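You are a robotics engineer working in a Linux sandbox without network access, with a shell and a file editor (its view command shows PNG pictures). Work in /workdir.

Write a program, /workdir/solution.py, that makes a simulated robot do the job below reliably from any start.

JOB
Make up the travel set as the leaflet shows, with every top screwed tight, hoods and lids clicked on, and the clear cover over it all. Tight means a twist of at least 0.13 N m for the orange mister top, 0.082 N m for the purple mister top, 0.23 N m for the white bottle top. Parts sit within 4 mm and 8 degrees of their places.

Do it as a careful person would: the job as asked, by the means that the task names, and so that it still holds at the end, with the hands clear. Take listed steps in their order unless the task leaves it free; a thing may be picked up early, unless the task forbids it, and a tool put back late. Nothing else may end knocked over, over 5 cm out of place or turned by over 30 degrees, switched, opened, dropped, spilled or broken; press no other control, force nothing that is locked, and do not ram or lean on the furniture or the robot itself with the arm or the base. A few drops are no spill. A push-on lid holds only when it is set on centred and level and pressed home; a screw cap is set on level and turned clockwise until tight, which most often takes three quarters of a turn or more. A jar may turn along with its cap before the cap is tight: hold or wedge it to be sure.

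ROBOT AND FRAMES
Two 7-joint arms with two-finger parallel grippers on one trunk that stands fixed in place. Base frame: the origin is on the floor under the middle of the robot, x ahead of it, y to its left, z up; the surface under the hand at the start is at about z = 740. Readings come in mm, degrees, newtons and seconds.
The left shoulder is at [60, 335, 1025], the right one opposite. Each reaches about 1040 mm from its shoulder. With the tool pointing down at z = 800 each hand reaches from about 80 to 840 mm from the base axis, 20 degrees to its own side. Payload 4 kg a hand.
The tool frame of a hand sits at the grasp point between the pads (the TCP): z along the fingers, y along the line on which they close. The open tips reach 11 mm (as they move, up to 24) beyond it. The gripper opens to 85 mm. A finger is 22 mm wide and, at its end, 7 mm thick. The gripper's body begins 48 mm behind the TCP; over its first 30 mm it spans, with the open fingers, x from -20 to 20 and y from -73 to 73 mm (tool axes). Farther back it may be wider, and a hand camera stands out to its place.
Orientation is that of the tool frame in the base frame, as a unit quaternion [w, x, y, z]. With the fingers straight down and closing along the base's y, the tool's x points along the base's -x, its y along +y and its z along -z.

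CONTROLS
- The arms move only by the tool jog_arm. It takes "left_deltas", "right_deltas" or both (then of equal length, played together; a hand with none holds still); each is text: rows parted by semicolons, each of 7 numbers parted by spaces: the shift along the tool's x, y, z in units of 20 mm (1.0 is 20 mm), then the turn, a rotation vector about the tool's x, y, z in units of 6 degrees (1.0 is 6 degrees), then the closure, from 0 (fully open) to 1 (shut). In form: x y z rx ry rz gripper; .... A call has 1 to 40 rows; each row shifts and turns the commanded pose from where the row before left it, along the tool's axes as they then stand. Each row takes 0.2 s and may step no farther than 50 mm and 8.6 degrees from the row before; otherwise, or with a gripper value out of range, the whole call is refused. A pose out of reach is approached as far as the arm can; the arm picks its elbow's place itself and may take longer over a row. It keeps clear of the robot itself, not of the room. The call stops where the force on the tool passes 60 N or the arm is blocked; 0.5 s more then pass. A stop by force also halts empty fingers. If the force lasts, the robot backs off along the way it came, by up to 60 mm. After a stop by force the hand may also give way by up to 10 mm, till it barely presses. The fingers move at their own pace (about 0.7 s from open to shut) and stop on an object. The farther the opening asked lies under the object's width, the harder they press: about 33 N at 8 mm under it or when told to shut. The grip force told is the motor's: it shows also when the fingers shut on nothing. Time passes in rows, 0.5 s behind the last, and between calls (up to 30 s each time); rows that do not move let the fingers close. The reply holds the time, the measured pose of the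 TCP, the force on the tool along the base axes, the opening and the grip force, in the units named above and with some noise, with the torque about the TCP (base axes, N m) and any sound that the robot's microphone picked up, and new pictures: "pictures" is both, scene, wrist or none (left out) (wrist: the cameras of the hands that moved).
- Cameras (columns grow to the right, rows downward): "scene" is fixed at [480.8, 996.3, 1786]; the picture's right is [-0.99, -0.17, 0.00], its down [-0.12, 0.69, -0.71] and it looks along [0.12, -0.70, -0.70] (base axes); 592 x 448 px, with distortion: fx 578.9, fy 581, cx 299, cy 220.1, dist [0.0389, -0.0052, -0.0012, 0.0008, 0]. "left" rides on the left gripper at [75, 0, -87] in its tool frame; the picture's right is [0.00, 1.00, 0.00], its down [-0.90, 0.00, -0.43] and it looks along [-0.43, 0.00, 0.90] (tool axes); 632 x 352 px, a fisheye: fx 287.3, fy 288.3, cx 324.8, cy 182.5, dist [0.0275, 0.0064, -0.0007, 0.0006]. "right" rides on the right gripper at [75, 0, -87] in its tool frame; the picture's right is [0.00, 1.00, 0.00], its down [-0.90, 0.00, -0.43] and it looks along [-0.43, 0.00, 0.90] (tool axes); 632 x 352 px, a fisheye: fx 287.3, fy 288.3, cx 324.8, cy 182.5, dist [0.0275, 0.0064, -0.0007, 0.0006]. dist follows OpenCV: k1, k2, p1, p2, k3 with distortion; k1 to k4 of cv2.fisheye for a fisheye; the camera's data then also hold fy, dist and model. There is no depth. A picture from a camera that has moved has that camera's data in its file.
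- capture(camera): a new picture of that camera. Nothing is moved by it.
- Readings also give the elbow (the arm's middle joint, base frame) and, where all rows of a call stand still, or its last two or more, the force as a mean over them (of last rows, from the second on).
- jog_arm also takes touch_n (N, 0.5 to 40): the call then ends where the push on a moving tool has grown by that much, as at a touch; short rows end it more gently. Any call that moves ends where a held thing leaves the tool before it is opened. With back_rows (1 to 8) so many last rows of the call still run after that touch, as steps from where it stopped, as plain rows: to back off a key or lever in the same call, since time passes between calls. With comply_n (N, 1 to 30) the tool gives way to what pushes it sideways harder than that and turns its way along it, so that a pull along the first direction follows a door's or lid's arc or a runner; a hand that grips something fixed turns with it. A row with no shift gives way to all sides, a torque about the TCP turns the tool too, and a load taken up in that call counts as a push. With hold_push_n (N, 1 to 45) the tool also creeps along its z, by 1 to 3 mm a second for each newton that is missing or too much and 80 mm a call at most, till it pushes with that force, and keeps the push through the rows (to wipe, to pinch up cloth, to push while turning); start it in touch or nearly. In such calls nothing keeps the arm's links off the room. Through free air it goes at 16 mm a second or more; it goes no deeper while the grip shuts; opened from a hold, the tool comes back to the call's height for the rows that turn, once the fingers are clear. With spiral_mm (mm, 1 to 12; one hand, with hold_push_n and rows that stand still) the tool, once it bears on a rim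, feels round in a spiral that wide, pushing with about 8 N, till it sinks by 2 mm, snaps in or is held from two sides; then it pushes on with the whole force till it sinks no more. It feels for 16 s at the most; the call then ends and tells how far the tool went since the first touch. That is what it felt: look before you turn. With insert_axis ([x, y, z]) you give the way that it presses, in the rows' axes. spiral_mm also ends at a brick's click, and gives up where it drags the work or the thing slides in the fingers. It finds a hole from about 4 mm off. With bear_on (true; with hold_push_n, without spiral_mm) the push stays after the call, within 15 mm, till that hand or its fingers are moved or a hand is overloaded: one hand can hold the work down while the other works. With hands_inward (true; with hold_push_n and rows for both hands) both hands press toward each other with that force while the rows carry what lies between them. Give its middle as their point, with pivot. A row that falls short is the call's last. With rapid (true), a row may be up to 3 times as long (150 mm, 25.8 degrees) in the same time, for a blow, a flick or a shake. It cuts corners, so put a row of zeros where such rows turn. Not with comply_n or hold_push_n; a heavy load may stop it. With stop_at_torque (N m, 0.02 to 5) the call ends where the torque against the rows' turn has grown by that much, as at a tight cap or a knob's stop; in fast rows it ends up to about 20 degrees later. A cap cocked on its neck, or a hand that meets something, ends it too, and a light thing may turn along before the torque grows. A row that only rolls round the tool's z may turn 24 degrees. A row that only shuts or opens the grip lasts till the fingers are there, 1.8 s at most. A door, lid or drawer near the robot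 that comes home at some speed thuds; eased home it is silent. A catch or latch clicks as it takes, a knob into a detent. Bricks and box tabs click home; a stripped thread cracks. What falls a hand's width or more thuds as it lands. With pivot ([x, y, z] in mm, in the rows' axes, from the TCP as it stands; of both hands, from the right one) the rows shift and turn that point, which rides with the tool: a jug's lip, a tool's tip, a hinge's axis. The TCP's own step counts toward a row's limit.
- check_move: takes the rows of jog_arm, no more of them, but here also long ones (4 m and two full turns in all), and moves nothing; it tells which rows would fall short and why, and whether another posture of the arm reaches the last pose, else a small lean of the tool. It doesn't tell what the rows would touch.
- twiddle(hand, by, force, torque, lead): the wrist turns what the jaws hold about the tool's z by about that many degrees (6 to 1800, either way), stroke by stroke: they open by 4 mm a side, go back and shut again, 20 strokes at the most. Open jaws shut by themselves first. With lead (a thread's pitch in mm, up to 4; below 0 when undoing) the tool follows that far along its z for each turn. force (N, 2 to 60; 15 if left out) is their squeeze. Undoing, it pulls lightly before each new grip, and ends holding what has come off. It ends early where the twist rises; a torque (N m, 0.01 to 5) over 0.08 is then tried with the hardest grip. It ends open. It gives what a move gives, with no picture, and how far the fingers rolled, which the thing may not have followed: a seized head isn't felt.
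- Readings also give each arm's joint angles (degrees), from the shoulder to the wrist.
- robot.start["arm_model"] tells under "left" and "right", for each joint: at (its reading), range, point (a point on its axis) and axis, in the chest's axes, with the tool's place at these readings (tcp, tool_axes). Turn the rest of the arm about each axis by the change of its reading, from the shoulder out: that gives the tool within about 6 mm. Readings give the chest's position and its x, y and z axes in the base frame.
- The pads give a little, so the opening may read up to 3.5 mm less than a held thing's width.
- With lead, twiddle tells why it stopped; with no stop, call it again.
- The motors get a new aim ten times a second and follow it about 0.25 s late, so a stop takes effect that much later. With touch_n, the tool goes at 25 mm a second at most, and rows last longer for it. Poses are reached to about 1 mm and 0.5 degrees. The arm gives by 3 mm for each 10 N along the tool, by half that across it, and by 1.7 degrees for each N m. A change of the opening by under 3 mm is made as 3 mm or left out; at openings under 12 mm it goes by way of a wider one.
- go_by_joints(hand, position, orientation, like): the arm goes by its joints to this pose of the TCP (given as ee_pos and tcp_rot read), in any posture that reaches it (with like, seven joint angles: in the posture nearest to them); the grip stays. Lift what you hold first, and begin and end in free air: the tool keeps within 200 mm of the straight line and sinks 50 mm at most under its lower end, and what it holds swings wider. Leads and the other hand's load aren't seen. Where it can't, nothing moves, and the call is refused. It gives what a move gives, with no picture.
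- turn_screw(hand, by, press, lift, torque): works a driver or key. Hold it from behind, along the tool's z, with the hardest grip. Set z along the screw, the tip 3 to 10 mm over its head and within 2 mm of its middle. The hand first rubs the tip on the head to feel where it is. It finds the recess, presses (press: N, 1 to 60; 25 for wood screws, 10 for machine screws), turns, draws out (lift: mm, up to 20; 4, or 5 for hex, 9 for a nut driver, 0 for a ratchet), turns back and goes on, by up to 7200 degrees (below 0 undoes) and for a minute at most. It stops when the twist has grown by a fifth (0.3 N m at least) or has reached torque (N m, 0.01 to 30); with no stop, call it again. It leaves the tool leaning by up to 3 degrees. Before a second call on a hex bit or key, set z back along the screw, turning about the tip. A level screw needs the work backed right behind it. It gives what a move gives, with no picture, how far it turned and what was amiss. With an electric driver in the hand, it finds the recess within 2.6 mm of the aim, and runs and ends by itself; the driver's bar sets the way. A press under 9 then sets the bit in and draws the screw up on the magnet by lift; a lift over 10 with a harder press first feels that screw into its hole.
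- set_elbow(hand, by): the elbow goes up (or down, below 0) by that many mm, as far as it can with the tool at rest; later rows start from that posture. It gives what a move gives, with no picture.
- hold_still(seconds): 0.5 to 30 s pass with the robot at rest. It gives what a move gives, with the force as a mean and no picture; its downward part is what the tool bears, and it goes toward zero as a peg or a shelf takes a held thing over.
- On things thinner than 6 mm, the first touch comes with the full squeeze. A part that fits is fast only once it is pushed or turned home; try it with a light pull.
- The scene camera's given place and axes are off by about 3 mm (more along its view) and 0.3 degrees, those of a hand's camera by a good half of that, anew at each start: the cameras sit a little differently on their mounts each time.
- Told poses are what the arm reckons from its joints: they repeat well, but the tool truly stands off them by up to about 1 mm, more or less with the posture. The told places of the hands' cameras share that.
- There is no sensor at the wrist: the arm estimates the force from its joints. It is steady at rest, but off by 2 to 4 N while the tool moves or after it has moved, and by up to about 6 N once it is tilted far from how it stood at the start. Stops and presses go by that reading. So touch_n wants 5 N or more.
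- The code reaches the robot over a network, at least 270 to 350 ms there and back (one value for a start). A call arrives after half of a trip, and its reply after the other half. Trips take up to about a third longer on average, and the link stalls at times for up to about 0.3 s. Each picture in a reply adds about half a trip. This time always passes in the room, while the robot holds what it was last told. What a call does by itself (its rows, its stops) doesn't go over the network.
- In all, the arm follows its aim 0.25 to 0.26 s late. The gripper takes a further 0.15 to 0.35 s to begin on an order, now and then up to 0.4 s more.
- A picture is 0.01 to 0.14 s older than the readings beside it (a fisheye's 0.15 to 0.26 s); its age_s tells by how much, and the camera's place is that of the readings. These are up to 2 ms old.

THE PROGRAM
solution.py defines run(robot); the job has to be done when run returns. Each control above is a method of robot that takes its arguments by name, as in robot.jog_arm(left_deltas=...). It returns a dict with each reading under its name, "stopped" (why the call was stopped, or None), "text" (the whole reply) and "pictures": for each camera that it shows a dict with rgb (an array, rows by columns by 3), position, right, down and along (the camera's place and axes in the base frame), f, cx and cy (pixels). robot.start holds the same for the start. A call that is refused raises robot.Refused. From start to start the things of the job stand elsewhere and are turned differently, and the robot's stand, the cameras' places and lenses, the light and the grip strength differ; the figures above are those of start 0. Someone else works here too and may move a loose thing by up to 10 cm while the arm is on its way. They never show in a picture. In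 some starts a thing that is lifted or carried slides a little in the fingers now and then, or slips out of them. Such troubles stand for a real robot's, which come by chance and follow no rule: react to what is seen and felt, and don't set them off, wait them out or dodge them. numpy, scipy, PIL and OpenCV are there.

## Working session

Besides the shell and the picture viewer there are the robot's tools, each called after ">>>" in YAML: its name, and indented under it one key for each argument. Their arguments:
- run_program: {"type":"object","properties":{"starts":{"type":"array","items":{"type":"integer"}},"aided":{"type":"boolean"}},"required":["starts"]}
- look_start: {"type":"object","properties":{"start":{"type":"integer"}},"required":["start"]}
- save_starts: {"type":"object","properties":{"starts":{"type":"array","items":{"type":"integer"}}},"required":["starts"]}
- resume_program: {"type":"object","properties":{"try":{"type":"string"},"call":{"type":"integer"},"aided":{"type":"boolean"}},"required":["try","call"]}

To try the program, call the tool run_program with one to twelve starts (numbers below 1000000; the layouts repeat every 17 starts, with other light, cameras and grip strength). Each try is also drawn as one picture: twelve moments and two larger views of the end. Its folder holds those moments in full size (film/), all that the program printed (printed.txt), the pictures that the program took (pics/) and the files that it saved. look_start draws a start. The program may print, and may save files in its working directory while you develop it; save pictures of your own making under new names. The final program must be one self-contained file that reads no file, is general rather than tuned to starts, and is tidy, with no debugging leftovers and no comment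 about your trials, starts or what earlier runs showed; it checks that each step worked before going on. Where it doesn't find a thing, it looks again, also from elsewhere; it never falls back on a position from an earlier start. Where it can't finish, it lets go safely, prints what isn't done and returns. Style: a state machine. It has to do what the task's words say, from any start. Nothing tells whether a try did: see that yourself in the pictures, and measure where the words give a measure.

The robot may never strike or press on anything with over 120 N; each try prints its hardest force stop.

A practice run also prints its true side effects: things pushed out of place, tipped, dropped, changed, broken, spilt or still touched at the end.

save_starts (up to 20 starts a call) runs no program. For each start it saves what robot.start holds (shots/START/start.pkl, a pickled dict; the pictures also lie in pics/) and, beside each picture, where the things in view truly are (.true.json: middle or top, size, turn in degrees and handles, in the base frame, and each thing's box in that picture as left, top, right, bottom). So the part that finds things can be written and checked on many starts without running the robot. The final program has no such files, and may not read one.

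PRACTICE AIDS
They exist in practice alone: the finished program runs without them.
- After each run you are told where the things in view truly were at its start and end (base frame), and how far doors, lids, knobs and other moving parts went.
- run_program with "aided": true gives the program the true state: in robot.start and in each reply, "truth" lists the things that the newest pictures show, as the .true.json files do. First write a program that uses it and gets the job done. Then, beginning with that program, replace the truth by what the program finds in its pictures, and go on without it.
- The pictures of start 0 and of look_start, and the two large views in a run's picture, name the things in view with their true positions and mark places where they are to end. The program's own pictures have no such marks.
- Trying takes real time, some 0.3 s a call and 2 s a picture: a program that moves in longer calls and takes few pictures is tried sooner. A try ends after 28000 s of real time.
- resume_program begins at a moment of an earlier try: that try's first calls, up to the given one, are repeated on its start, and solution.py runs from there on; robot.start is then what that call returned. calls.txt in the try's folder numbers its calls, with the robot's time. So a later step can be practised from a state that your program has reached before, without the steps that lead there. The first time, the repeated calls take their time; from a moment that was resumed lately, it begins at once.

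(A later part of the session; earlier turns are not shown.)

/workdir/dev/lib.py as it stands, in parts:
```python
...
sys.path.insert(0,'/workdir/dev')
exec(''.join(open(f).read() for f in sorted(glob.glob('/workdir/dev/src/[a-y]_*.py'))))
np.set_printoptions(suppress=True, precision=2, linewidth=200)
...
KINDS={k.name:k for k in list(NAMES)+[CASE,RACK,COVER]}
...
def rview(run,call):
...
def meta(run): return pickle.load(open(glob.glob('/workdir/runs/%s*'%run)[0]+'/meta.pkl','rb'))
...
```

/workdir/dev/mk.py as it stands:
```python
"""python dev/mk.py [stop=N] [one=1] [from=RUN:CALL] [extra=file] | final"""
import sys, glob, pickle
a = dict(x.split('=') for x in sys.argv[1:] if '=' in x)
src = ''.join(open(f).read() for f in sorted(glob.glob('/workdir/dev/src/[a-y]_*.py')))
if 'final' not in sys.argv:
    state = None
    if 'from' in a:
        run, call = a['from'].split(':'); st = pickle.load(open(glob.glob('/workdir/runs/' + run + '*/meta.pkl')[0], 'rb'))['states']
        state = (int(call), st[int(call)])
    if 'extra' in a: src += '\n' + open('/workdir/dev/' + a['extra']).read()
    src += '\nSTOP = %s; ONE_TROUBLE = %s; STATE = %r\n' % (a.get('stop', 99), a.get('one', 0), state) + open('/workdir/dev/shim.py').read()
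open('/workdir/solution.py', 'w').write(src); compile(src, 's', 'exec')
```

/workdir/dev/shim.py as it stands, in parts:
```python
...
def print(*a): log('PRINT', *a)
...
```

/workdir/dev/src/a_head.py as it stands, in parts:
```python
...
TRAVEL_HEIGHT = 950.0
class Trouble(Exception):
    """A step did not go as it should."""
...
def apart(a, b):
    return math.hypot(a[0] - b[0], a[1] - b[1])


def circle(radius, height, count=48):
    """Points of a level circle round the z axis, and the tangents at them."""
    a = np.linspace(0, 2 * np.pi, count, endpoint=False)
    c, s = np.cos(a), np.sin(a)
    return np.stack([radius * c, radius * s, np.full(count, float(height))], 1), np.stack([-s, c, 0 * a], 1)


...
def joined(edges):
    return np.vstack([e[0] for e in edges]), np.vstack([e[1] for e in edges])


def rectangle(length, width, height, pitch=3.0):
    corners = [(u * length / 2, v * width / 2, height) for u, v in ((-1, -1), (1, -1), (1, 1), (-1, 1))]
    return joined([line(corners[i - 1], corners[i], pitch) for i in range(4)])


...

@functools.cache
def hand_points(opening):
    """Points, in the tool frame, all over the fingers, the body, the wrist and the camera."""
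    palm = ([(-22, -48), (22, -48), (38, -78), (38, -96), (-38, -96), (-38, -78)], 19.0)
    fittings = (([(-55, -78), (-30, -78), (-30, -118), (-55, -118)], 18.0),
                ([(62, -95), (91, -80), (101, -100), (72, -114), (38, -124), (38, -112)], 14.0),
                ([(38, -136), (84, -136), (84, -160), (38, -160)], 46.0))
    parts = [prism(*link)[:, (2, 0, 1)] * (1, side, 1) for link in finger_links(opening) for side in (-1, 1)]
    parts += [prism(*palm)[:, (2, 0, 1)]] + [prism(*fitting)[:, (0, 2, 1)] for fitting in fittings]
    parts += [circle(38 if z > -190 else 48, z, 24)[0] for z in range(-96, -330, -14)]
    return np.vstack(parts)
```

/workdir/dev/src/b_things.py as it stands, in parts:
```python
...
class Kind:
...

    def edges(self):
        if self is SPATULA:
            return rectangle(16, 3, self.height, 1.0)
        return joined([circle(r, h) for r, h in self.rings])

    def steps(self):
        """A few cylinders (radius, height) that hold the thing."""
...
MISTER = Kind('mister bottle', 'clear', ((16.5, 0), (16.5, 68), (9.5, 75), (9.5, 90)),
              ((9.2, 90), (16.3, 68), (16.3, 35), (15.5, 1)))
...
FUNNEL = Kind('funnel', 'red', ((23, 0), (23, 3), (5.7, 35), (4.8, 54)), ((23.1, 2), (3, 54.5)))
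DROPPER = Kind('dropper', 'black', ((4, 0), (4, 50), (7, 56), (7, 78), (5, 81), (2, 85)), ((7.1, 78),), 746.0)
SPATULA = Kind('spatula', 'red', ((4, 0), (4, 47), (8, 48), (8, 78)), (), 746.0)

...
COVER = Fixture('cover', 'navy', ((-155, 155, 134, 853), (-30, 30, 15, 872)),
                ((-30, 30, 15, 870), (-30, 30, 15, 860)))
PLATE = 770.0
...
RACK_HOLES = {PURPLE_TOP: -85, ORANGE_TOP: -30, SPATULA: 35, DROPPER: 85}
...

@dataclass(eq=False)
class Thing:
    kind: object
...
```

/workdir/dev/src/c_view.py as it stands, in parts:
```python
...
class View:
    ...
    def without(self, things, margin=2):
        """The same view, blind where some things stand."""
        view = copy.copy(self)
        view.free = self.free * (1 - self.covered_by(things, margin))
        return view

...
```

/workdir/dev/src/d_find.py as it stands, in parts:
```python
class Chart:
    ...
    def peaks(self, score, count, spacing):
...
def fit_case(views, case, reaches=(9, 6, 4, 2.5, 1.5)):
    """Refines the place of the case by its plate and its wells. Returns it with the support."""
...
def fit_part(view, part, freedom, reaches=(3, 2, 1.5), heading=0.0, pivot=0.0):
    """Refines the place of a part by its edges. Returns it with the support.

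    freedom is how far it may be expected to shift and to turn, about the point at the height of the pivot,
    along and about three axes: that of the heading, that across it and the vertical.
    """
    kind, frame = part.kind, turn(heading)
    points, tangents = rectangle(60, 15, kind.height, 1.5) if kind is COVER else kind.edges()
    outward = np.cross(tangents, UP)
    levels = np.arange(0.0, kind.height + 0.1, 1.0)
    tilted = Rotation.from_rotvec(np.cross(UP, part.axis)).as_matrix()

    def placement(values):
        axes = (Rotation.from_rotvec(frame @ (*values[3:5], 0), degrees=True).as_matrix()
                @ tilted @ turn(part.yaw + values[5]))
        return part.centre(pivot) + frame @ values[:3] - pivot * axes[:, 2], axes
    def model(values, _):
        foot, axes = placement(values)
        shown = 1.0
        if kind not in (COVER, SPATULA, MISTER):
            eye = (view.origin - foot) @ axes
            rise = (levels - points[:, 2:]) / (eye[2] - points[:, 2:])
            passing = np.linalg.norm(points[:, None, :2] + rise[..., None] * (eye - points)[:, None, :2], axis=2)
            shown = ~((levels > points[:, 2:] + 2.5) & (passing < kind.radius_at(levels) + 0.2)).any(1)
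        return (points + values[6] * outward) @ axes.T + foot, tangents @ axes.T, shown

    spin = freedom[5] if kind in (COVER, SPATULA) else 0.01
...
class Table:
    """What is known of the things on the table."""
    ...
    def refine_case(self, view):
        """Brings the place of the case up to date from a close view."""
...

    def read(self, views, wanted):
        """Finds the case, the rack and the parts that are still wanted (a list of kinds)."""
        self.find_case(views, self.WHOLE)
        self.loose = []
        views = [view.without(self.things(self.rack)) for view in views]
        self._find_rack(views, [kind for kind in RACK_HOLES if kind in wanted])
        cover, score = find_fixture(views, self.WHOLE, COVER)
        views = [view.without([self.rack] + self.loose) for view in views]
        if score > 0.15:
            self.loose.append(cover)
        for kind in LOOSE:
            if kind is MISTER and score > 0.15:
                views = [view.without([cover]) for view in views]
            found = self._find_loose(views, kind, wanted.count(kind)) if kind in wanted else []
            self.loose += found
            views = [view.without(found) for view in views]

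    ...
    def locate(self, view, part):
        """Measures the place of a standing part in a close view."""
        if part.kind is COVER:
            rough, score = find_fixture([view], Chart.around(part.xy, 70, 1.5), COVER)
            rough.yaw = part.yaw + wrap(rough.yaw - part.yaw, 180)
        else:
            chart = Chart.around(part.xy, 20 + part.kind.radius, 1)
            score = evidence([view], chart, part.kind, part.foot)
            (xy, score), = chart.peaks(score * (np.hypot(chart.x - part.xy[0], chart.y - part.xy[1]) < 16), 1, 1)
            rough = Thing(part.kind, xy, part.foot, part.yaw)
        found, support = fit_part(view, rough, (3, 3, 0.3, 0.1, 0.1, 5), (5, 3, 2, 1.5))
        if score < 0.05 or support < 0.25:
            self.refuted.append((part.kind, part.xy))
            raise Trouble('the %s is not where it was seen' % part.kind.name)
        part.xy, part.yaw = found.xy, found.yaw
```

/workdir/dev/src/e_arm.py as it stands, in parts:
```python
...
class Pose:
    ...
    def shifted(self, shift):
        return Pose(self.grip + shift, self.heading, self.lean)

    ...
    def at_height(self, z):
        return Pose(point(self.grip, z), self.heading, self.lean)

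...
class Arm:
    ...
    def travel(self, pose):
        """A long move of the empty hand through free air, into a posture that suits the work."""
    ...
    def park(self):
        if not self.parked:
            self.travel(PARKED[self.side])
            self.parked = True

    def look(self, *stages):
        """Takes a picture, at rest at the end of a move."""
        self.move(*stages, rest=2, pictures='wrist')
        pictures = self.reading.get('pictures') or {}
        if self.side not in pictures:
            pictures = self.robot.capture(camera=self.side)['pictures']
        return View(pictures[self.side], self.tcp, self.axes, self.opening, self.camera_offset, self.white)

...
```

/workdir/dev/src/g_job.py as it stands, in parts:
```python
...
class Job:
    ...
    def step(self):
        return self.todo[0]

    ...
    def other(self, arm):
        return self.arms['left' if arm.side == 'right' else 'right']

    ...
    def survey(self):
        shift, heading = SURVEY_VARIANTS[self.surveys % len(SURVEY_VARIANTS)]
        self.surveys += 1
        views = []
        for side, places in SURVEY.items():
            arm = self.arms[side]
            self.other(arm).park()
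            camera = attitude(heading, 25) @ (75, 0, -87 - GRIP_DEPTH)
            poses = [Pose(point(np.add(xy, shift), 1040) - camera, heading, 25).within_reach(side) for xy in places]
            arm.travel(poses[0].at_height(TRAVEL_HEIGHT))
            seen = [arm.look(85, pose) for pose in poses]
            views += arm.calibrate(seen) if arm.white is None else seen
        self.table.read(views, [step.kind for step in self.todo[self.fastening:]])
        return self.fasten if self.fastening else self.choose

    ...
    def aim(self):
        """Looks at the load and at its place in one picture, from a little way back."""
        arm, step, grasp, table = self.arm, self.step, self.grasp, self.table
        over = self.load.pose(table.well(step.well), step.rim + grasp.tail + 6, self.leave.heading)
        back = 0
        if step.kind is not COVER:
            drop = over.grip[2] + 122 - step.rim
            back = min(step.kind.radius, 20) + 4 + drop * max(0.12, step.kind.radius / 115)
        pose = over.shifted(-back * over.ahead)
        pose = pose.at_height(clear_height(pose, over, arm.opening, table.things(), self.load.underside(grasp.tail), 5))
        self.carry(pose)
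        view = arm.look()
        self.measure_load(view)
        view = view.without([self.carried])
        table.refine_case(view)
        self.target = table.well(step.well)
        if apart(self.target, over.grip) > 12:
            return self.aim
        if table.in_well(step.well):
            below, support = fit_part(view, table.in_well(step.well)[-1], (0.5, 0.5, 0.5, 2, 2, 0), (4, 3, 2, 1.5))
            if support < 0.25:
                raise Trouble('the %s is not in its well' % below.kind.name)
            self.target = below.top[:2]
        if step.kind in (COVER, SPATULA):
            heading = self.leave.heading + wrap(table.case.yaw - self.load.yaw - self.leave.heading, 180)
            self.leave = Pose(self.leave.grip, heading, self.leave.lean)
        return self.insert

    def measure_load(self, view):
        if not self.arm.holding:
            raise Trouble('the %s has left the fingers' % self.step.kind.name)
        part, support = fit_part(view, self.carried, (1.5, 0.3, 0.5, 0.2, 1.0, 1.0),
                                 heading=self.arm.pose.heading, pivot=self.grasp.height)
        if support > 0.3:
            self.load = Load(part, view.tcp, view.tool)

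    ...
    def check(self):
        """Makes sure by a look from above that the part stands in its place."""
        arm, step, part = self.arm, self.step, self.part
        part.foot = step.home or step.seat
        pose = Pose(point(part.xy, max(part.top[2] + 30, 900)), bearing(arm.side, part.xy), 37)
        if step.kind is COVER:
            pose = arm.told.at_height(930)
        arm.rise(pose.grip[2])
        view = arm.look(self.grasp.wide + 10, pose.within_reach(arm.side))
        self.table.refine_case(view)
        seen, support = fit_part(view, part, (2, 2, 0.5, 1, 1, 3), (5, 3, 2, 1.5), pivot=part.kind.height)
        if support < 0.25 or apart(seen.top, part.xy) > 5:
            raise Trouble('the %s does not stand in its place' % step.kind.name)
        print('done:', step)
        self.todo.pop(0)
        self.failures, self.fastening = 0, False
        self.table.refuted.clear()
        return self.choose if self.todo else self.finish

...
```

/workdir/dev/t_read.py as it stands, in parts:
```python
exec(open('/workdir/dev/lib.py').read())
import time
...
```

View /workdir/v/a.png

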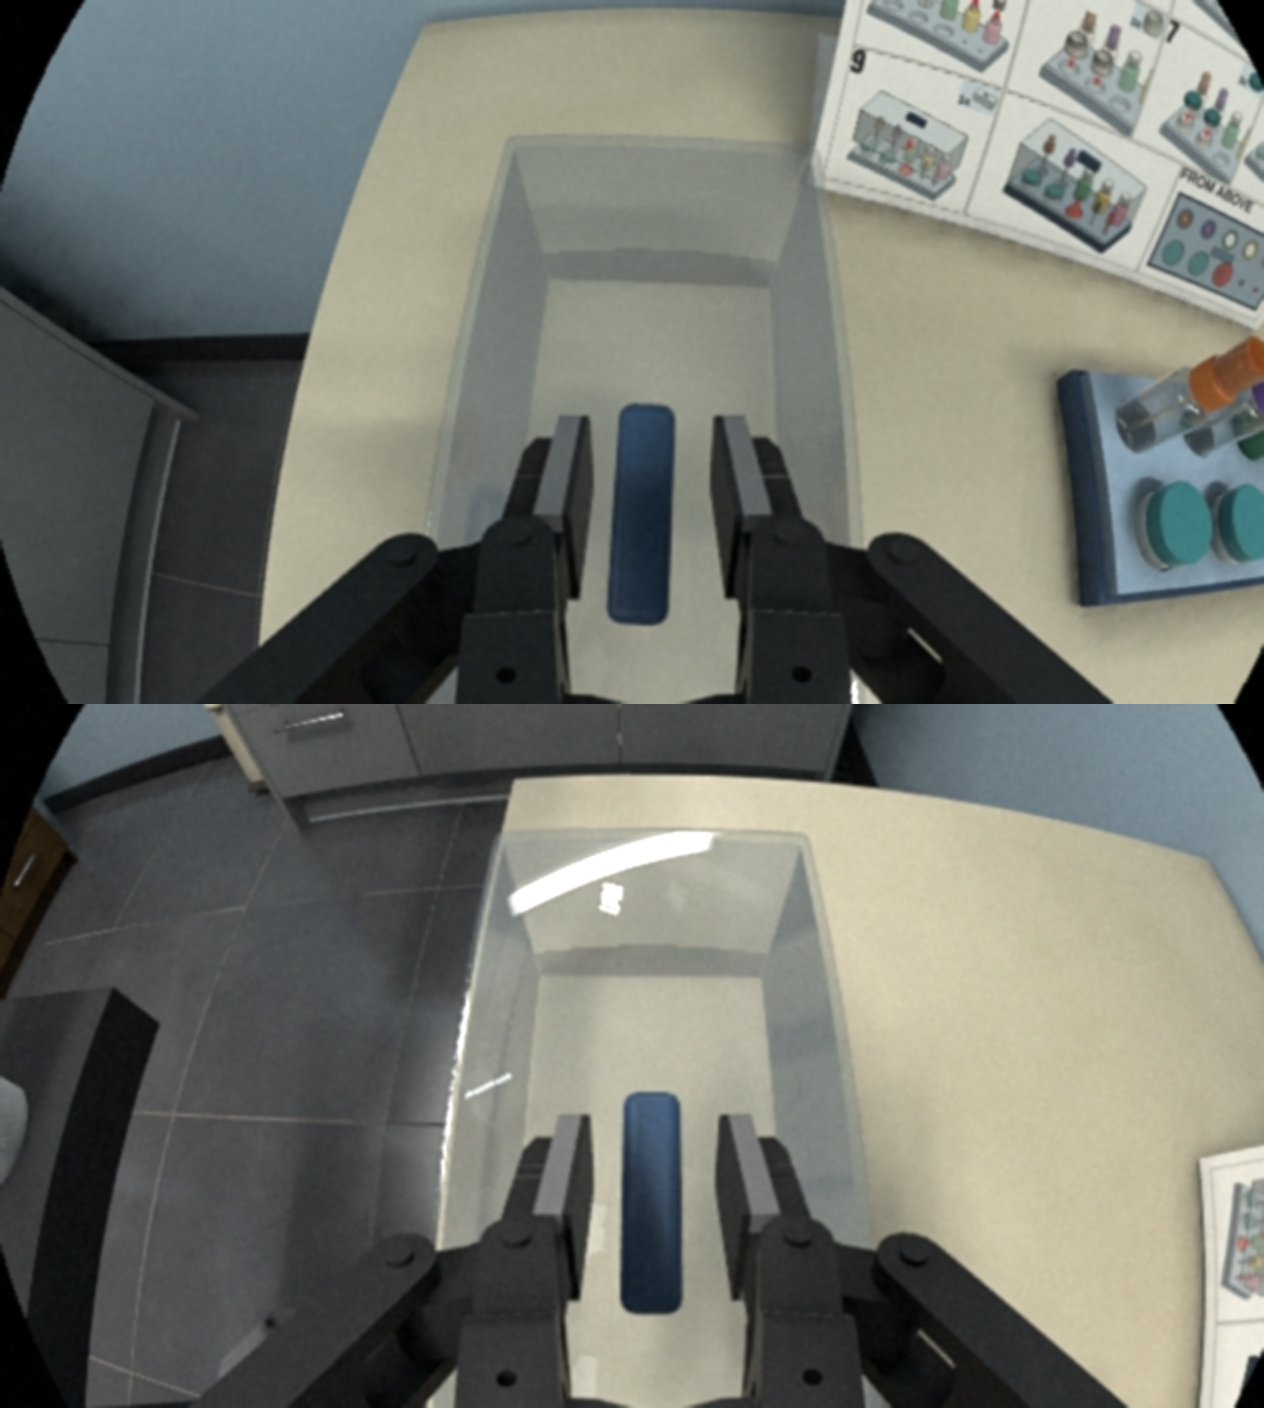

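```bash
cd /workdir && python - <<'EOF'
def rep(p,*pairs):
    p='/workdir/dev/src/'+p; s=open(p).read()
    for a,b in zip(pairs[::2],pairs[1::2]):
        assert s.count(a)==1,(p,a,s.count(a)); s=s.replace(a,b)
    open(p,'w').write(s)
open('/workdir/dev/rep.py','w').write('''def rep(p,*pairs):
    p='/workdir/dev/src/'+p; s=open(p).read()
    for a,b in zip(pairs[::2],pairs[1::2]):
        assert s.count(a)==1,(p,a,s.count(a)); s=s.replace(a,b)
    open(p,'w').write(s)
def between(p,a,b,new):
    p='/workdir/dev/src/'+p; s=open(p).read(); i=s.index(a); j=s.index(b,i) if b else len(s)
    open(p,'w').write(s[:i]+new+s[j:])
''')
rep('b_things.py','''    def edges(self):
        if self is SPATULA:
            return rectangle(16, 3, self.height, 1.0)
        return joined([circle(r, h) for r, h in self.rings])

''','',
"((4, 0), (4, 50), (7, 56), (7, 78), (5, 81), (2, 85)), ((7.1, 78),)","((3.7, 0), (3.7, 50), (7, 56), (7, 78), (5, 81), (2, 85)), ((7.1, 78),)",
"((4, 0), (4, 47), (8, 48), (8, 78))","((3.7, 0), (3.7, 47), (8, 48), (8, 78))",
'''@dataclass(eq=False)
class Thing:''','''@functools.cache
def edges_of(kind):
    """The edges by which a part is measured, as points and tangents."""
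    if kind is COVER:
        return joined([rectangle(305.5, 128.8, 0, 4), rectangle(59, 15.2, kind.height, 1.5)])
    edges = [circle(r, h) for r, h in kind.rings]
    if kind is SPATULA:
        edges.append(rectangle(16, 3, kind.height, 1.0))
    if kind in (DROPPER, SPATULA):
        edges.append(circle(3.8, 3))
    return joined(edges)


@dataclass(eq=False)
class Thing:''')
rep('d_find.py',"rectangle(60, 15, kind.height, 1.5) if kind is COVER else kind.edges()","edges_of(kind)",
"        if kind not in (COVER, SPATULA, MISTER):","        if kind not in (COVER, MISTER):",
"""+ 0.2)).any(1)
""","""+ 0.2)).any(1)
            shown &= (kind not in RACK_HOLES) | (foot[2] + points[:, 2] > PLATE)
""",
"""            (xy, score), = chart.peaks(score * (np.hypot(chart.x - part.xy[0], chart.y - part.xy[1]) < 16), 1, 1)
            rough = Thing(part.kind, xy, part.foot, part.yaw)
""","""            score = score * (np.hypot(chart.x - part.xy[0], chart.y - part.xy[1]) < 16)
            crest, score = score >= 0.6 * score.max(), score.max()
            rough = Thing(part.kind, np.array([chart.x[crest].mean(), chart.y[crest].mean()]), part.foot, part.yaw)
""")
rep('g_job.py','''        self.other(arm).park()
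        arm.travel(self.take.at_height(TRAVEL_HEIGHT))
''','''        self.other(arm).park()
        if part.kind is COVER and not self.spot:
            # The cover hides most of the case once it is in the hand.
            arm.travel(self.leave.at_height(TRAVEL_HEIGHT).shifted(-90 * self.leave.ahead))
            self.table.refine_case(arm.look(85))
        arm.travel(self.take.at_height(TRAVEL_HEIGHT))
''','''        view = view.without([self.carried])
        table.refine_case(view)
''','''        if step.kind is COVER:
            table.confirm_case(view)
        else:
            view = view.without([self.carried])
            table.refine_case(view)
''','''        self.table.refine_case(view)
        seen,''','''        if step.kind is not COVER:
            self.table.refine_case(view)
        seen,''',
"(1.5, 0.3, 0.5, 0.2, 1.0, 1.0)","(1.5, 0.3, 0.5, 0.3, 1.0, 1.0)")
rep('d_find.py','''    def read(self, views, wanted):''','''    def confirm_case(self, view):
        case, support = fit_case([view.without([thing for _, thing in self.placed], 1)], self.case, (2.5, 1.5))
        if support < 0.45 or apart(case.xy, self.case.xy) > 4:
            raise Trouble('the case is not where it was seen')

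    def read(self, views, wanted):''')
exec(open('/workdir/dev/lib.py').read())
for f in meta('034')['fits']:
    call,name,xy,foot,yaw,axis,freedom,a,k,res,s=f
    v=rview('034',call); t=Thing(KINDS[name],xy,foot,yaw,axis)
    r,s=fit_part(v,t,freedom,*a,**k); print(call,name,r.xy,r.top,'%.2f'%r.yaw,'%.2f'%s)
    if call in (614,632,651): tb=Table(); tb.locate(v,t); print('   loc',t.xy,t.yaw)
EOF
python dev/mk.py one=1 from=034:659
```

```text
614 dropper [ 725.25 -346.59] [ 725.24 -346.59  831.  ] -114.00 0.67
   loc [ 725.24 -346.59] -113.99999999362397
620 dropper [667.58 -57.89] [667.38 -58.25 861.01] -88.75 0.48
628 dropper [699.02 -42.78] [699.   -42.79 832.98] -96.11 0.91
632 spatula [ 744.06 -302.4 ] [ 744.06 -302.4   824.  ] -114.26 0.43
   loc [ 746.33 -301.94] -114.144867482721
638 spatula [659.81 -84.82] [659.25 -85.24 853.69] -96.36 0.68
646 spatula [693.96 -87.61] [693.96 -87.61 826.  ] -96.24 0.63
651 cover [733.05 431.5 ] [732.99 431.59 871.99] -2.84 0.77
   loc [733.05 431.51] -2.8395007649432276
664 cover [591.72 298.73] [591.72 298.52 872.09] -90.11 0.80
670 cover [738.82  32.92] [ 739.21   31.69 1003.12] -96.32 0.74
```

>>> resume_program:
  try: "034_start0"
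  call: 659
  aided: true

```text
start 0: the program ran to its end; ended at 1792 s after 29 calls; force stops 0; side effects: none; picture: runs/035_start0/film.png
truly, at the start (base frame, mm): travel case middle [733.0, 34.0, 755.0], turned -96.0 degrees; mister bottle middle [632.0, -172.0, 785.0], turned -102.0 degrees; mister bottle middle [641.0, -237.0, 785.0], turned -86.0 degrees; green squeeze bottle middle [606.0, 38.0, 783.0], turned -95.0 degrees; yellow squeeze bottle middle [536.0, -132.0, 783.0], turned -110.0 degrees; pink squeeze bottle middle [565.0, -18.0, 783.0], turned -95.0 degrees; cream pot middle [584.0, 211.0, 755.0], turned -81.0 degrees; cream pot middle [543.0, 115.0, 755.0], turned -74.0 degrees; travel funnel middle [563.0, 290.0, 767.0], turned -107.0 degrees; dropper middle [725.0, -347.0, 788.0], turned -114.0 degrees; cream spatula middle [746.0, -301.0, 785.0], turned -114.0 degrees; case cover middle [734.0, 432.0, 806.0], turned -3.0 degrees; orange mister top middle [773.0, -242.0, 803.0], turned -114.0 degrees; orange mister hood middle [652.0, -306.0, 752.0], turned -89.0 degrees; purple mister top middle [796.0, -192.0, 803.0], turned -114.0 degrees; purple mister hood middle [581.0, -367.0, 752.0], turned -70.0 degrees
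truly, at the end (base frame, mm): travel case middle [738.0, 33.0, 755.0], turned -96.0 degrees; mister bottle middle [781.0, 149.0, 793.0], turned -73.0 degrees; mister bottle middle [775.0, 89.0, 793.0], turned -35.0 degrees; green squeeze bottle middle [768.0, 30.0, 791.0], turned -40.0 degrees; yellow squeeze bottle middle [762.0, -30.0, 791.0], turned -95.0 degrees; pink squeeze bottle middle [755.0, -90.0, 791.0], turned -141.0 degrees; cream pot middle [720.0, 148.0, 773.0], turned -84.0 degrees; cream pot middle [711.0, 82.0, 773.0], turned -52.0 degrees; travel funnel middle [705.0, 14.0, 785.0], turned -130.0 degrees; dropper middle [699.0, -43.0, 790.0], turned -89.0 degrees; cream spatula middle [694.0, -88.0, 787.0], turned -96.0 degrees; case cover middle [739.0, 34.0, 827.0], turned -96.0 degrees; orange mister top middle [781.0, 149.0, 809.0], turned -176.0 degrees; orange mister hood middle [781.0, 149.0, 854.0], turned -58.0 degrees; purple mister top middle [775.0, 89.0, 809.0], turned 178.0 degrees; purple mister hood middle [775.0, 89.0, 854.0], turned -75.0 degrees
left | 0 | cpu 0
```

```bash
cd /workdir; cut -c1-220 runs/035_start0/log.txt | head -70
```

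```text
 659 == choose cover
 659     plan right cover(591.4,299.1,740.0 y-90.1 ax0.0,0.0) take 90 leave 84 lean 50 None
 659 == approach cover
 660   . jog l 1723s [590.35 300.14 950.15] h-89.8 l49.8 r-0.2 F [0.8, 0.1, -1.6] o 22.4 0.1 J   
 661   . go_ l 1731s [ 400.    449.97 1039.59] h20.0 l10.3 r-0.2 F [2.6, 1.1, -0.3] o 22.4 0.0 J [-93  19 -93 105  25  68 -27]  
 662   . go_ r 1736s [727.98 -55.99 950.25] h83.8 l49.8 r0.0 F [-1.0, -0.1, 0.2] o 38.9 0.1 J [ -18   86 -108   53   60   73   49]  
 663   . jog r 1738s [728.11 -56.49 950.06] h83.7 l49.8 r0.0 F [-1.2, -0.9, 0.6] o 85.1 0.0 J   
 663     truth travel case [738, 33] y-96 t0 [740, 770]; case cover [591, 300] y-90 t0 [740, 872]
 663     case case(738.8,32.8,740.0 y-96.2 ax0.0,0.0) s0.94
 664   . go_ r 1741s [591.24 298.9  950.5 ] h89.7 l50.1 r-0.1 F [1.9, 1.8, 0.1] o 85.1 0.1 J [ 16  81 -95  49  63  54  30]  
 665   . jog r 1744s [591.32 298.82 949.82] h89.8 l50.2 r-0.1 F [1.5, 1.0, 0.0] o 28.7 0.1 J   
 665     truth travel case [738, 33] y-96 t0 [740, 770]; case cover [591, 300] y-90 t0 [740, 872]
 666   . jog r 1746s [590.76 298.96 895.45] h90.3 l49.8 r0.0 F [1.8, -1.6, 0.3] o 28.7 0.2 J   
 666     truth travel case [738, 33] y-96 t0 [740, 770]; case cover [591, 300] y-90 t0 [740, 872]
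 666     fit cover(591.9,299.6,740.0 y-90.0 ax0.0,0.0) -> cover(591.9,299.2,740.1 y-90.1 ax0.0,-0.1) top [591.98 299.07 872.07] s0.81
 666 == grip cover
 667   . jog r 1747s [591.86 299.36 891.75] h90.3 l49.8 r0.0 F [2.1, -0.3, 0.4] o 28.7 0.0 J   
 668   . jog r 1749s [591.68 299.65 870.74] h90.2 l49.7 r0.1 F [2.7, 0.9, 0.4] o 28.4 0.0 J  {'touch_n': 8} 
 669   . jog r 1751s [591.68 299.65 870.54] h90.2 l49.7 r0.1 F [2.7, 0.4, 0.3] o 15.8 32.3 J   
 669 == aim cover
 670   . jog r 1752s [591.78 299.15 900.44] h90.2 l49.7 r0.1 F [1.9, -0.7, -3.0] o 15.8 32.9 J   
 671   . jog r 1758s [ 739.28   31.33 1001.57] h83.8 l49.9 r-0.0 F [0.4, 0.1, -3.0] o 15.8 32.5 J   
 672   . jog r 1759s [ 739.08   31.73 1001.77] h83.8 l49.9 r-0.0 F [0.2, 0.3, -3.4] o 15.8 32.5 J   
 672     truth travel case [738, 33] y-96 t0 [740, 770]; case cover [739, 32] y-96 t0 [871, 1003]
 672     fit cover(738.8,31.8,871.2 y-96.5 ax0.1,-0.2) -> cover(739.4,32.0,871.0 y-96.5 ax-0.1,-0.7) top [ 739.14   30.46 1003.  ] s0.81
 672     case case(738.4,34.1,740.0 y-96.2 ax0.0,0.0) s0.76
 672 == insert cover
 673   . jog r 1761s [ 739.11   32.89 1001.61] h84.3 l49.5 r0.1 F [0.9, 1.4, -2.8] o 15.8 32.9 J   
 674   . jog r 1766s [738.71  33.37 903.39] h84.3 l49.4 r0.1 F [0.7, 1.1, -1.7] o 15.8 33.0 J  {'touch_n': 7} 
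 675   . jog r 1767s [738.41  32.97 902.89] h84.3 l49.4 r0.1 F [2.8, 1.4, -2.4] o 15.8 32.4 J   
 676   . jog r 1768s [739.01  33.59 903.81] h84.3 l49.5 r0.1 F [2.5, 0.1, -2.6] o 15.8 32.7 J   
 677   . jog r 1770s [738.72  34.05 903.17] h83.8 l49.3 r-0.4 F [1.2, 1.2, -4.0] o 15.8 33.1 J   
 678   . jog r 1771s [738.29  34.42 903.03] h84.3 l49.0 r-0.1 F [1.3, 1.0, -2.0] o 15.8 33.1 J   
 679   . jog r 1773s [738.84  33.72 903.15] h84.4 l49.1 r0.4 F [1.8, 0.9, -1.3] o 15.8 33.0 J   
 680   . jog r 1774s [738.52  34.36 903.19] h84.2 l49.4 r0.0 F [0.6, -0.4, -1.5] o 15.8 32.6 J   
 681   . jog r 1776s [738.84  33.81 891.85] h84.0 l49.8 r-0.1 F [1.3, -2.0, 2.0] o 15.8 33.3 J  {'touch_n': 6} 
 681 == release cover
 682   . jog r 1779s [738.74  33.81 891.75] h84.0 l49.8 r-0.1 F [2.6, -0.1, -0.4] o 22.4 0.0 J   
 683   . jog r 1780s [738.64  35.13 919.35] h84.1 l49.1 r0.1 F [2.9, -0.5, -2.7] o 22.4 0.1 J   
 683 == check cover
 684   . jog r 1781s [738.23  34.84 929.16] h84.1 l49.2 r-0.0 F [1.8, -0.2, -2.2] o 22.4 0.1 J   
 685   . jog r 1784s [738.82  33.4  929.33] h84.2 l49.6 r-0.1 F [1.4, -0.2, -0.2] o 38.3 0.0 J   
 685     truth travel case [738, 33] y-96 t0 [740, 770]; case cover [739, 34] y-96 t0 [761, 893]
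 685     fit cover(738.8,32.8,761.0 y-96.2 ax0.0,0.0) -> cover(739.0,35.2,761.1 y-96.0 ax0.0,-1.2) top [739.12  32.44 893.05] s0.76
 685 PRINT done: cover
 685 == finish []
 686   . jog r 1785s [738.84  33.41 929.45] h84.0 l49.8 r-0.1 F [1.5, -0.2, -0.2] o 38.3 0.0 J   
 687   . jog r 1786s [738.73  33.24 950.48] h84.1 l49.9 r-0.1 F [1.0, 0.1, -0.4] o 38.3 0.1 J   
 688   . go_ r 1792s [ 399.84 -450.21 1039.98] h-20.1 l9.9 r-0.0 F [0.4, 1.0, 0.0] o 38.3 0.1 J [ -88   31 -101  104   37   76  -40]  
 688 PRINT The travel set is made up.
```

View /workdir/runs/035_start0/film.png

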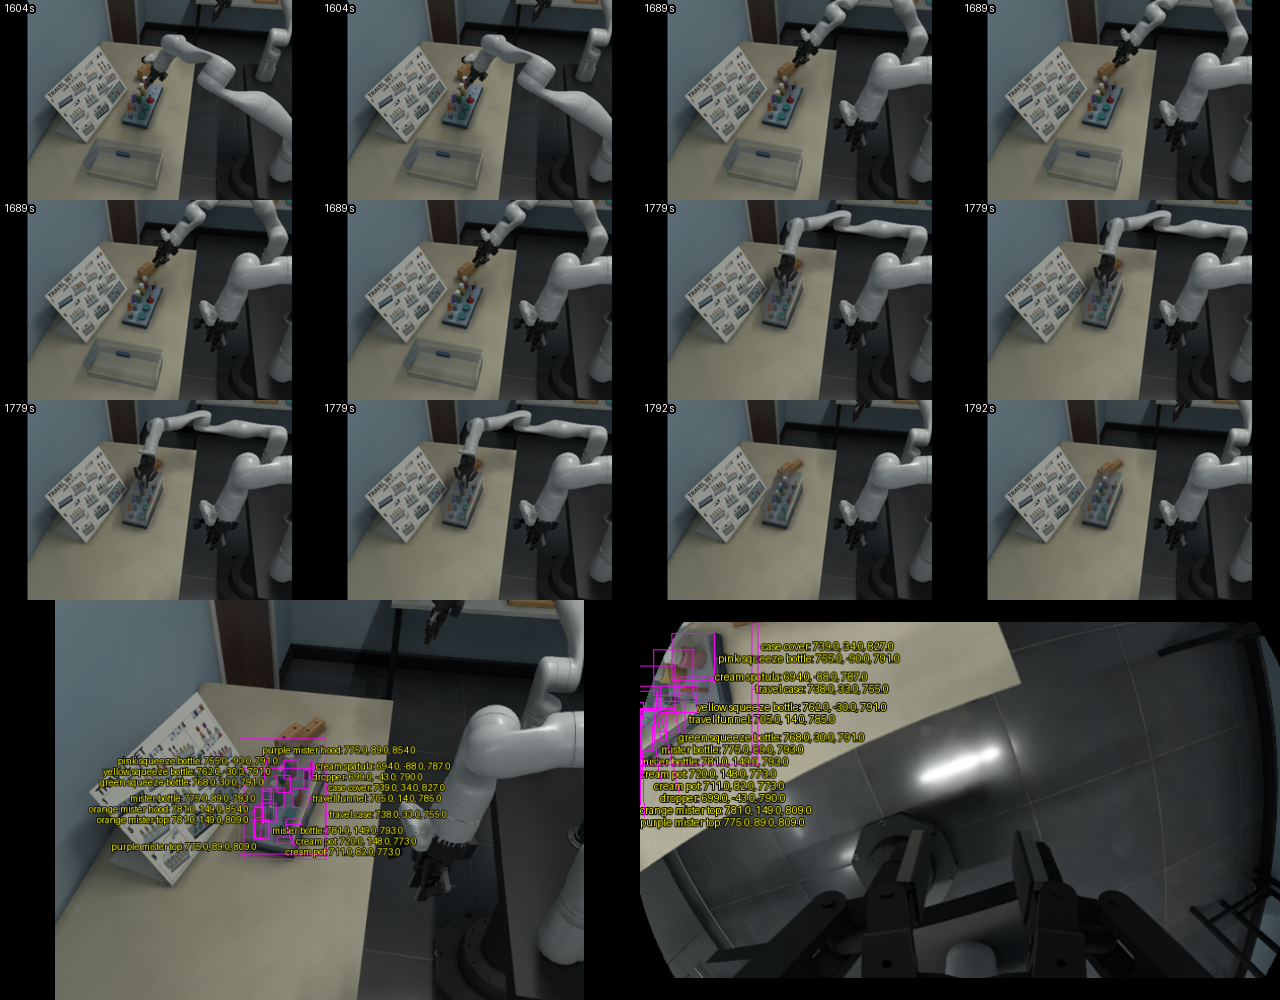

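```bash
cd /workdir; ls; ls dev dev/src runs | head -120; wc -l dev/src/*; cat dev/mk.py dev/shim.py
```

```text
dev
pics
runs
shots
solution.py
start0
v
dev:
base.py
cam.py
data.py
e1.py
e10.py
e11.py
e12.py
e13.py
e14.py
e15.py
e16.py
e2.py
e3.py
e4.py
e5.py
e6.py
e7.py
e8.py
e9.py
lib.py
mk.py
mont.py
rep.py
shim.py
src
t_plan.py
t_read.py
worlds.pkl
x1.py
x2.py

dev/src:
a_head.py
b_things.py
c_view.py
d_find.py
e_arm.py
f_plan.py
g_job.py

runs:
002_start9
003_start0
004_start0
005_start0
006_start9
007_start9
008_start9
009_start9
010_start9
011_start9
012_start9
013_start9
014_start9
015_start9
016_start9
017_start0
018_start0
019_start0
020_start0
021_start0
022_start0
023_start0
024_start1
024_start2
024_start3
024_start4
024_start5
024_start6
024_start7
024_start8
025_start10
025_start11
025_start12
025_start13
025_start14
025_start15
025_start16
025_start9
026_start0
027_start0
028_start9
029_start0
030_start0
031_start0
032_start0
033_start0
034_start0
035_start0
  120 dev/src/a_head.py
  148 dev/src/b_things.py
  165 dev/src/c_view.py
  273 dev/src/d_find.py
  229 dev/src/e_arm.py
  170 dev/src/f_plan.py
  377 dev/src/g_job.py
 1482 total
"""python dev/mk.py [stop=N] [one=1] [from=RUN:CALL] [extra=file] | final"""
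import sys, glob, pickle
a = dict(x.split('=') for x in sys.argv[1:] if '=' in x)
src = ''.join(open(f).read() for f in sorted(glob.glob('/workdir/dev/src/[a-y]_*.py')))
if 'final' not in sys.argv:
    state = None
    if 'from' in a:
        run, call = a['from'].split(':'); st = pickle.load(open(glob.glob('/workdir/runs/' + run + '*/meta.pkl')[0], 'rb'))['states']
        state = (int(call), st[int(call)])
    if 'extra' in a: src += '\n' + open('/workdir/dev/' + a['extra']).read()
    src += '\nSTOP = %s; ONE_TROUBLE = %s; STATE = %r\n' % (a.get('stop', 99), a.get('one', 0), state) + open('/workdir/dev/shim.py').read()
open('/workdir/solution.py', 'w').write(src); compile(src, 's', 'exec')


# ======== DEV SHIM ========
import pickle, base64, zlib, time, traceback
np.set_printoptions(suppress=True, precision=2, linewidth=220)
KINDS = {k.name: k for k in (MISTER, GREEN, YELLOW, PINK, ORANGE_TOP, PURPLE_TOP, ORANGE_HOOD, PURPLE_HOOD, CAP, POT, LID, FUNNEL, DROPPER, SPATULA, CASE, RACK, COVER)}
LOG = []; META = {}; CALL = [0]; JOB = [None]
def log(*a):
    LOG.append('%4d ' % CALL[0] + ' '.join(str(x) for x in a))
def T(t): return '%s(%.1f,%.1f,%.1f y%.1f ax%.1f,%.1f)' % (t.kind.name[:9], *t.xy, t.foot, t.yaw, *np.degrees(t.axis[:2]))
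class Spy:
    def __init__(s, r): s.r = r; s.start = r.start; s.Refused = r.Refused; s.truth = r.start.get('truth')
    def __getattr__(s, n):
        f = getattr(s.r, n)
        def g(**k):
            CALL[0] += 1; r = f(**k)
            if r.get('truth'): s.truth = r['truth']
            notes = [l[:140] for l in r['text'].split('\n') if l and not l.startswith(('left_', 'right_', 'chest', 'time_s', 'left joints', 'right joints', 'truth', 'picture'))]
            h = k.get('hand') or k.get('camera') or ('left' if 'left_deltas' in k else 'right'); o = 'left' if h == 'right' else 'right'
            ax = Rotation.from_quat(np.roll(r[h + '_tcp_rot'], -1)).as_matrix(); p = Pose.of(np.array(r[h + '_ee_pos']), ax)
            log('  .', n[:3], h[0], '%.0fs' % r['time_s'], p.grip, 'h%.1f l%.1f r%.1f' % (p.heading, p.lean, np.degrees(ax[2, 1])), 'F', r[h + '_wrist_force'], 'o', r[h + '_opening'], r[h + '_grip_force'],
                'J', np.round(r[h + '_joint angles']).astype(int) if n[0] == 'g' else '', {x: k[x] for x in k if x in ('touch_n', 'spiral_mm')} or '', notes or '')
            return r
        return g
_look = Arm.look
def look(self, *a):
    v = _look(self, *a); v.call = CALL[0]
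    META[CALL[0]] = (self.side, {k: x for k, x in v.picture.items() if k != 'rgb'}, v.tcp, v.tool, v.opening, self.camera_offset, self.white)
    tr = self.robot.truth
    if tr and JOB[0].todo:
        key = JOB[0].step.kind.name.split()[-1] if JOB[0].step.kind is not MISTER else 'mister bottle'
        log('    truth', '; '.join('%s %s y%d t%d %s' % (t['name'][:13], [int(x) for x in t['centre'][:2]], t['yaw'], t['tilt'], [int(x) for x in t['foot_top_z']]) for t in tr if (key in t['name'] or t['name'] == 'travel case' or t['tilt'] > 3)))
    return v
Arm.look = look
_fp = fit_part
def fit_part(view, part, freedom, *a, **k):
    r, s = _fp(view, part, freedom, *a, **k); log('    fit', T(part), '->', T(r), 'top', r.top, 's%.2f' % s)
    META.setdefault('fits', []).append((view.call, part.kind.name, part.xy, part.foot, part.yaw, part.axis, freedom, a, k, (r.xy, r.foot, r.yaw, r.axis), s)); return r, s
_fc = fit_case
def fit_case(views, case, *a):
    r, s = _fc(views, case, *a); log('    case', T(r), 's%.2f' % s); return r, s
class Pk(pickle.Pickler):
    def persistent_id(s, o): return o.name if isinstance(o, (Kind, Fixture)) else None
def dump(j):
    th = lambda t: (t.kind.name, t.xy.tolist(), float(t.foot), float(t.yaw))
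    return dict(case=th(j.table.case), rack=th(j.table.rack), loose=[th(t) for t in j.table.loose], placed=[(w, th(t)) for w, t in j.table.placed], todo=len(j.todo), fastening=j.fastening, side=j.arm and j.arm.side,
                arms={s: (a.camera_offset.tolist(), a.white.tolist(), a.width, a.parked) for s, a in j.arms.items()})
def restore(j, d):
    th = lambda t: Thing(KINDS[t[0]], np.array(t[1]), t[2], t[3])
    j.table.case, j.table.rack = th(d['case']), th(d['rack']); j.table.loose = [th(t) for t in d['loose']]; j.table.placed = [(w, th(t)) for w, t in d['placed']]
    j.todo = list(STEPS[-d['todo']:]); j.surveys = 1; j.fastening = d['fastening']; j.arm = j.arms.get(d['side'])
    if j.fastening: j.part = j.table.placed[-1][1]
    for s, (o, w, width, parked) in d['arms'].items():
        a = j.arms[s]; a.camera_offset, a.white, a.width, a.parked = np.array(o), np.array(w), width, parked
class Halt(Exception): pass
def traced(name):
    f = getattr(Job, name)
    def g(self):
        if name in ('choose', 'fasten'):
            META.setdefault('states', {})[CALL[0]] = dump(self)
            if name == 'choose' and len(STEPS) - len(self.todo) >= STOP: raise Halt()
        log('==', name, self.todo and self.step)
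        try: r = f(self)
        except (Trouble, self.robot.Refused) as e:
            log('!! TROUBLE', name, e)
            if ONE_TROUBLE and name not in ('approach', 'choose'): raise Halt()
            raise
        if name == 'survey': log('    world', [T(t) for t in self.table.things()], [a.camera_offset for a in self.arms.values()])
        if name == 'choose': log('    plan', self.arm.side, T(self.part), 'take %.0f leave %.0f lean %.0f' % (self.take.heading, self.leave.heading, self.take.lean), self.spot and T(self.spot))
        return r
    g.__name__ = name; setattr(Job, name, g)
for n in 'survey choose approach grip set_down aim insert press release fasten press_with_tips screw check recover give_up finish'.split():
    if hasattr(Job, n): traced(n)
def print(*a): log('PRINT', *a)
def run(robot):
    import builtins
    j = JOB[0] = Job(Spy(robot)); t0 = time.process_time()
    if STATE:
        CALL[0] = STATE[0]; restore(j, STATE[1]); real = j.survey
        def first():
            j.survey = real; return j.fasten if j.fastening else j.choose
        j.survey = first
    try: j.run()
    except Halt: pass
    except Exception: log('!! CRASH', traceback.format_exc())
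    open('log.txt', 'w').write('\n'.join(LOG) + '\n'); pickle.dump(META, open('meta.pkl', 'wb'))
    builtins.print('left', len(j.todo), 'cpu %.0f' % (time.process_time() - t0), *[l[:600 if 'CRASH' in l else 130] for l in LOG if '!!' in l][:6], sep=' | ')
```

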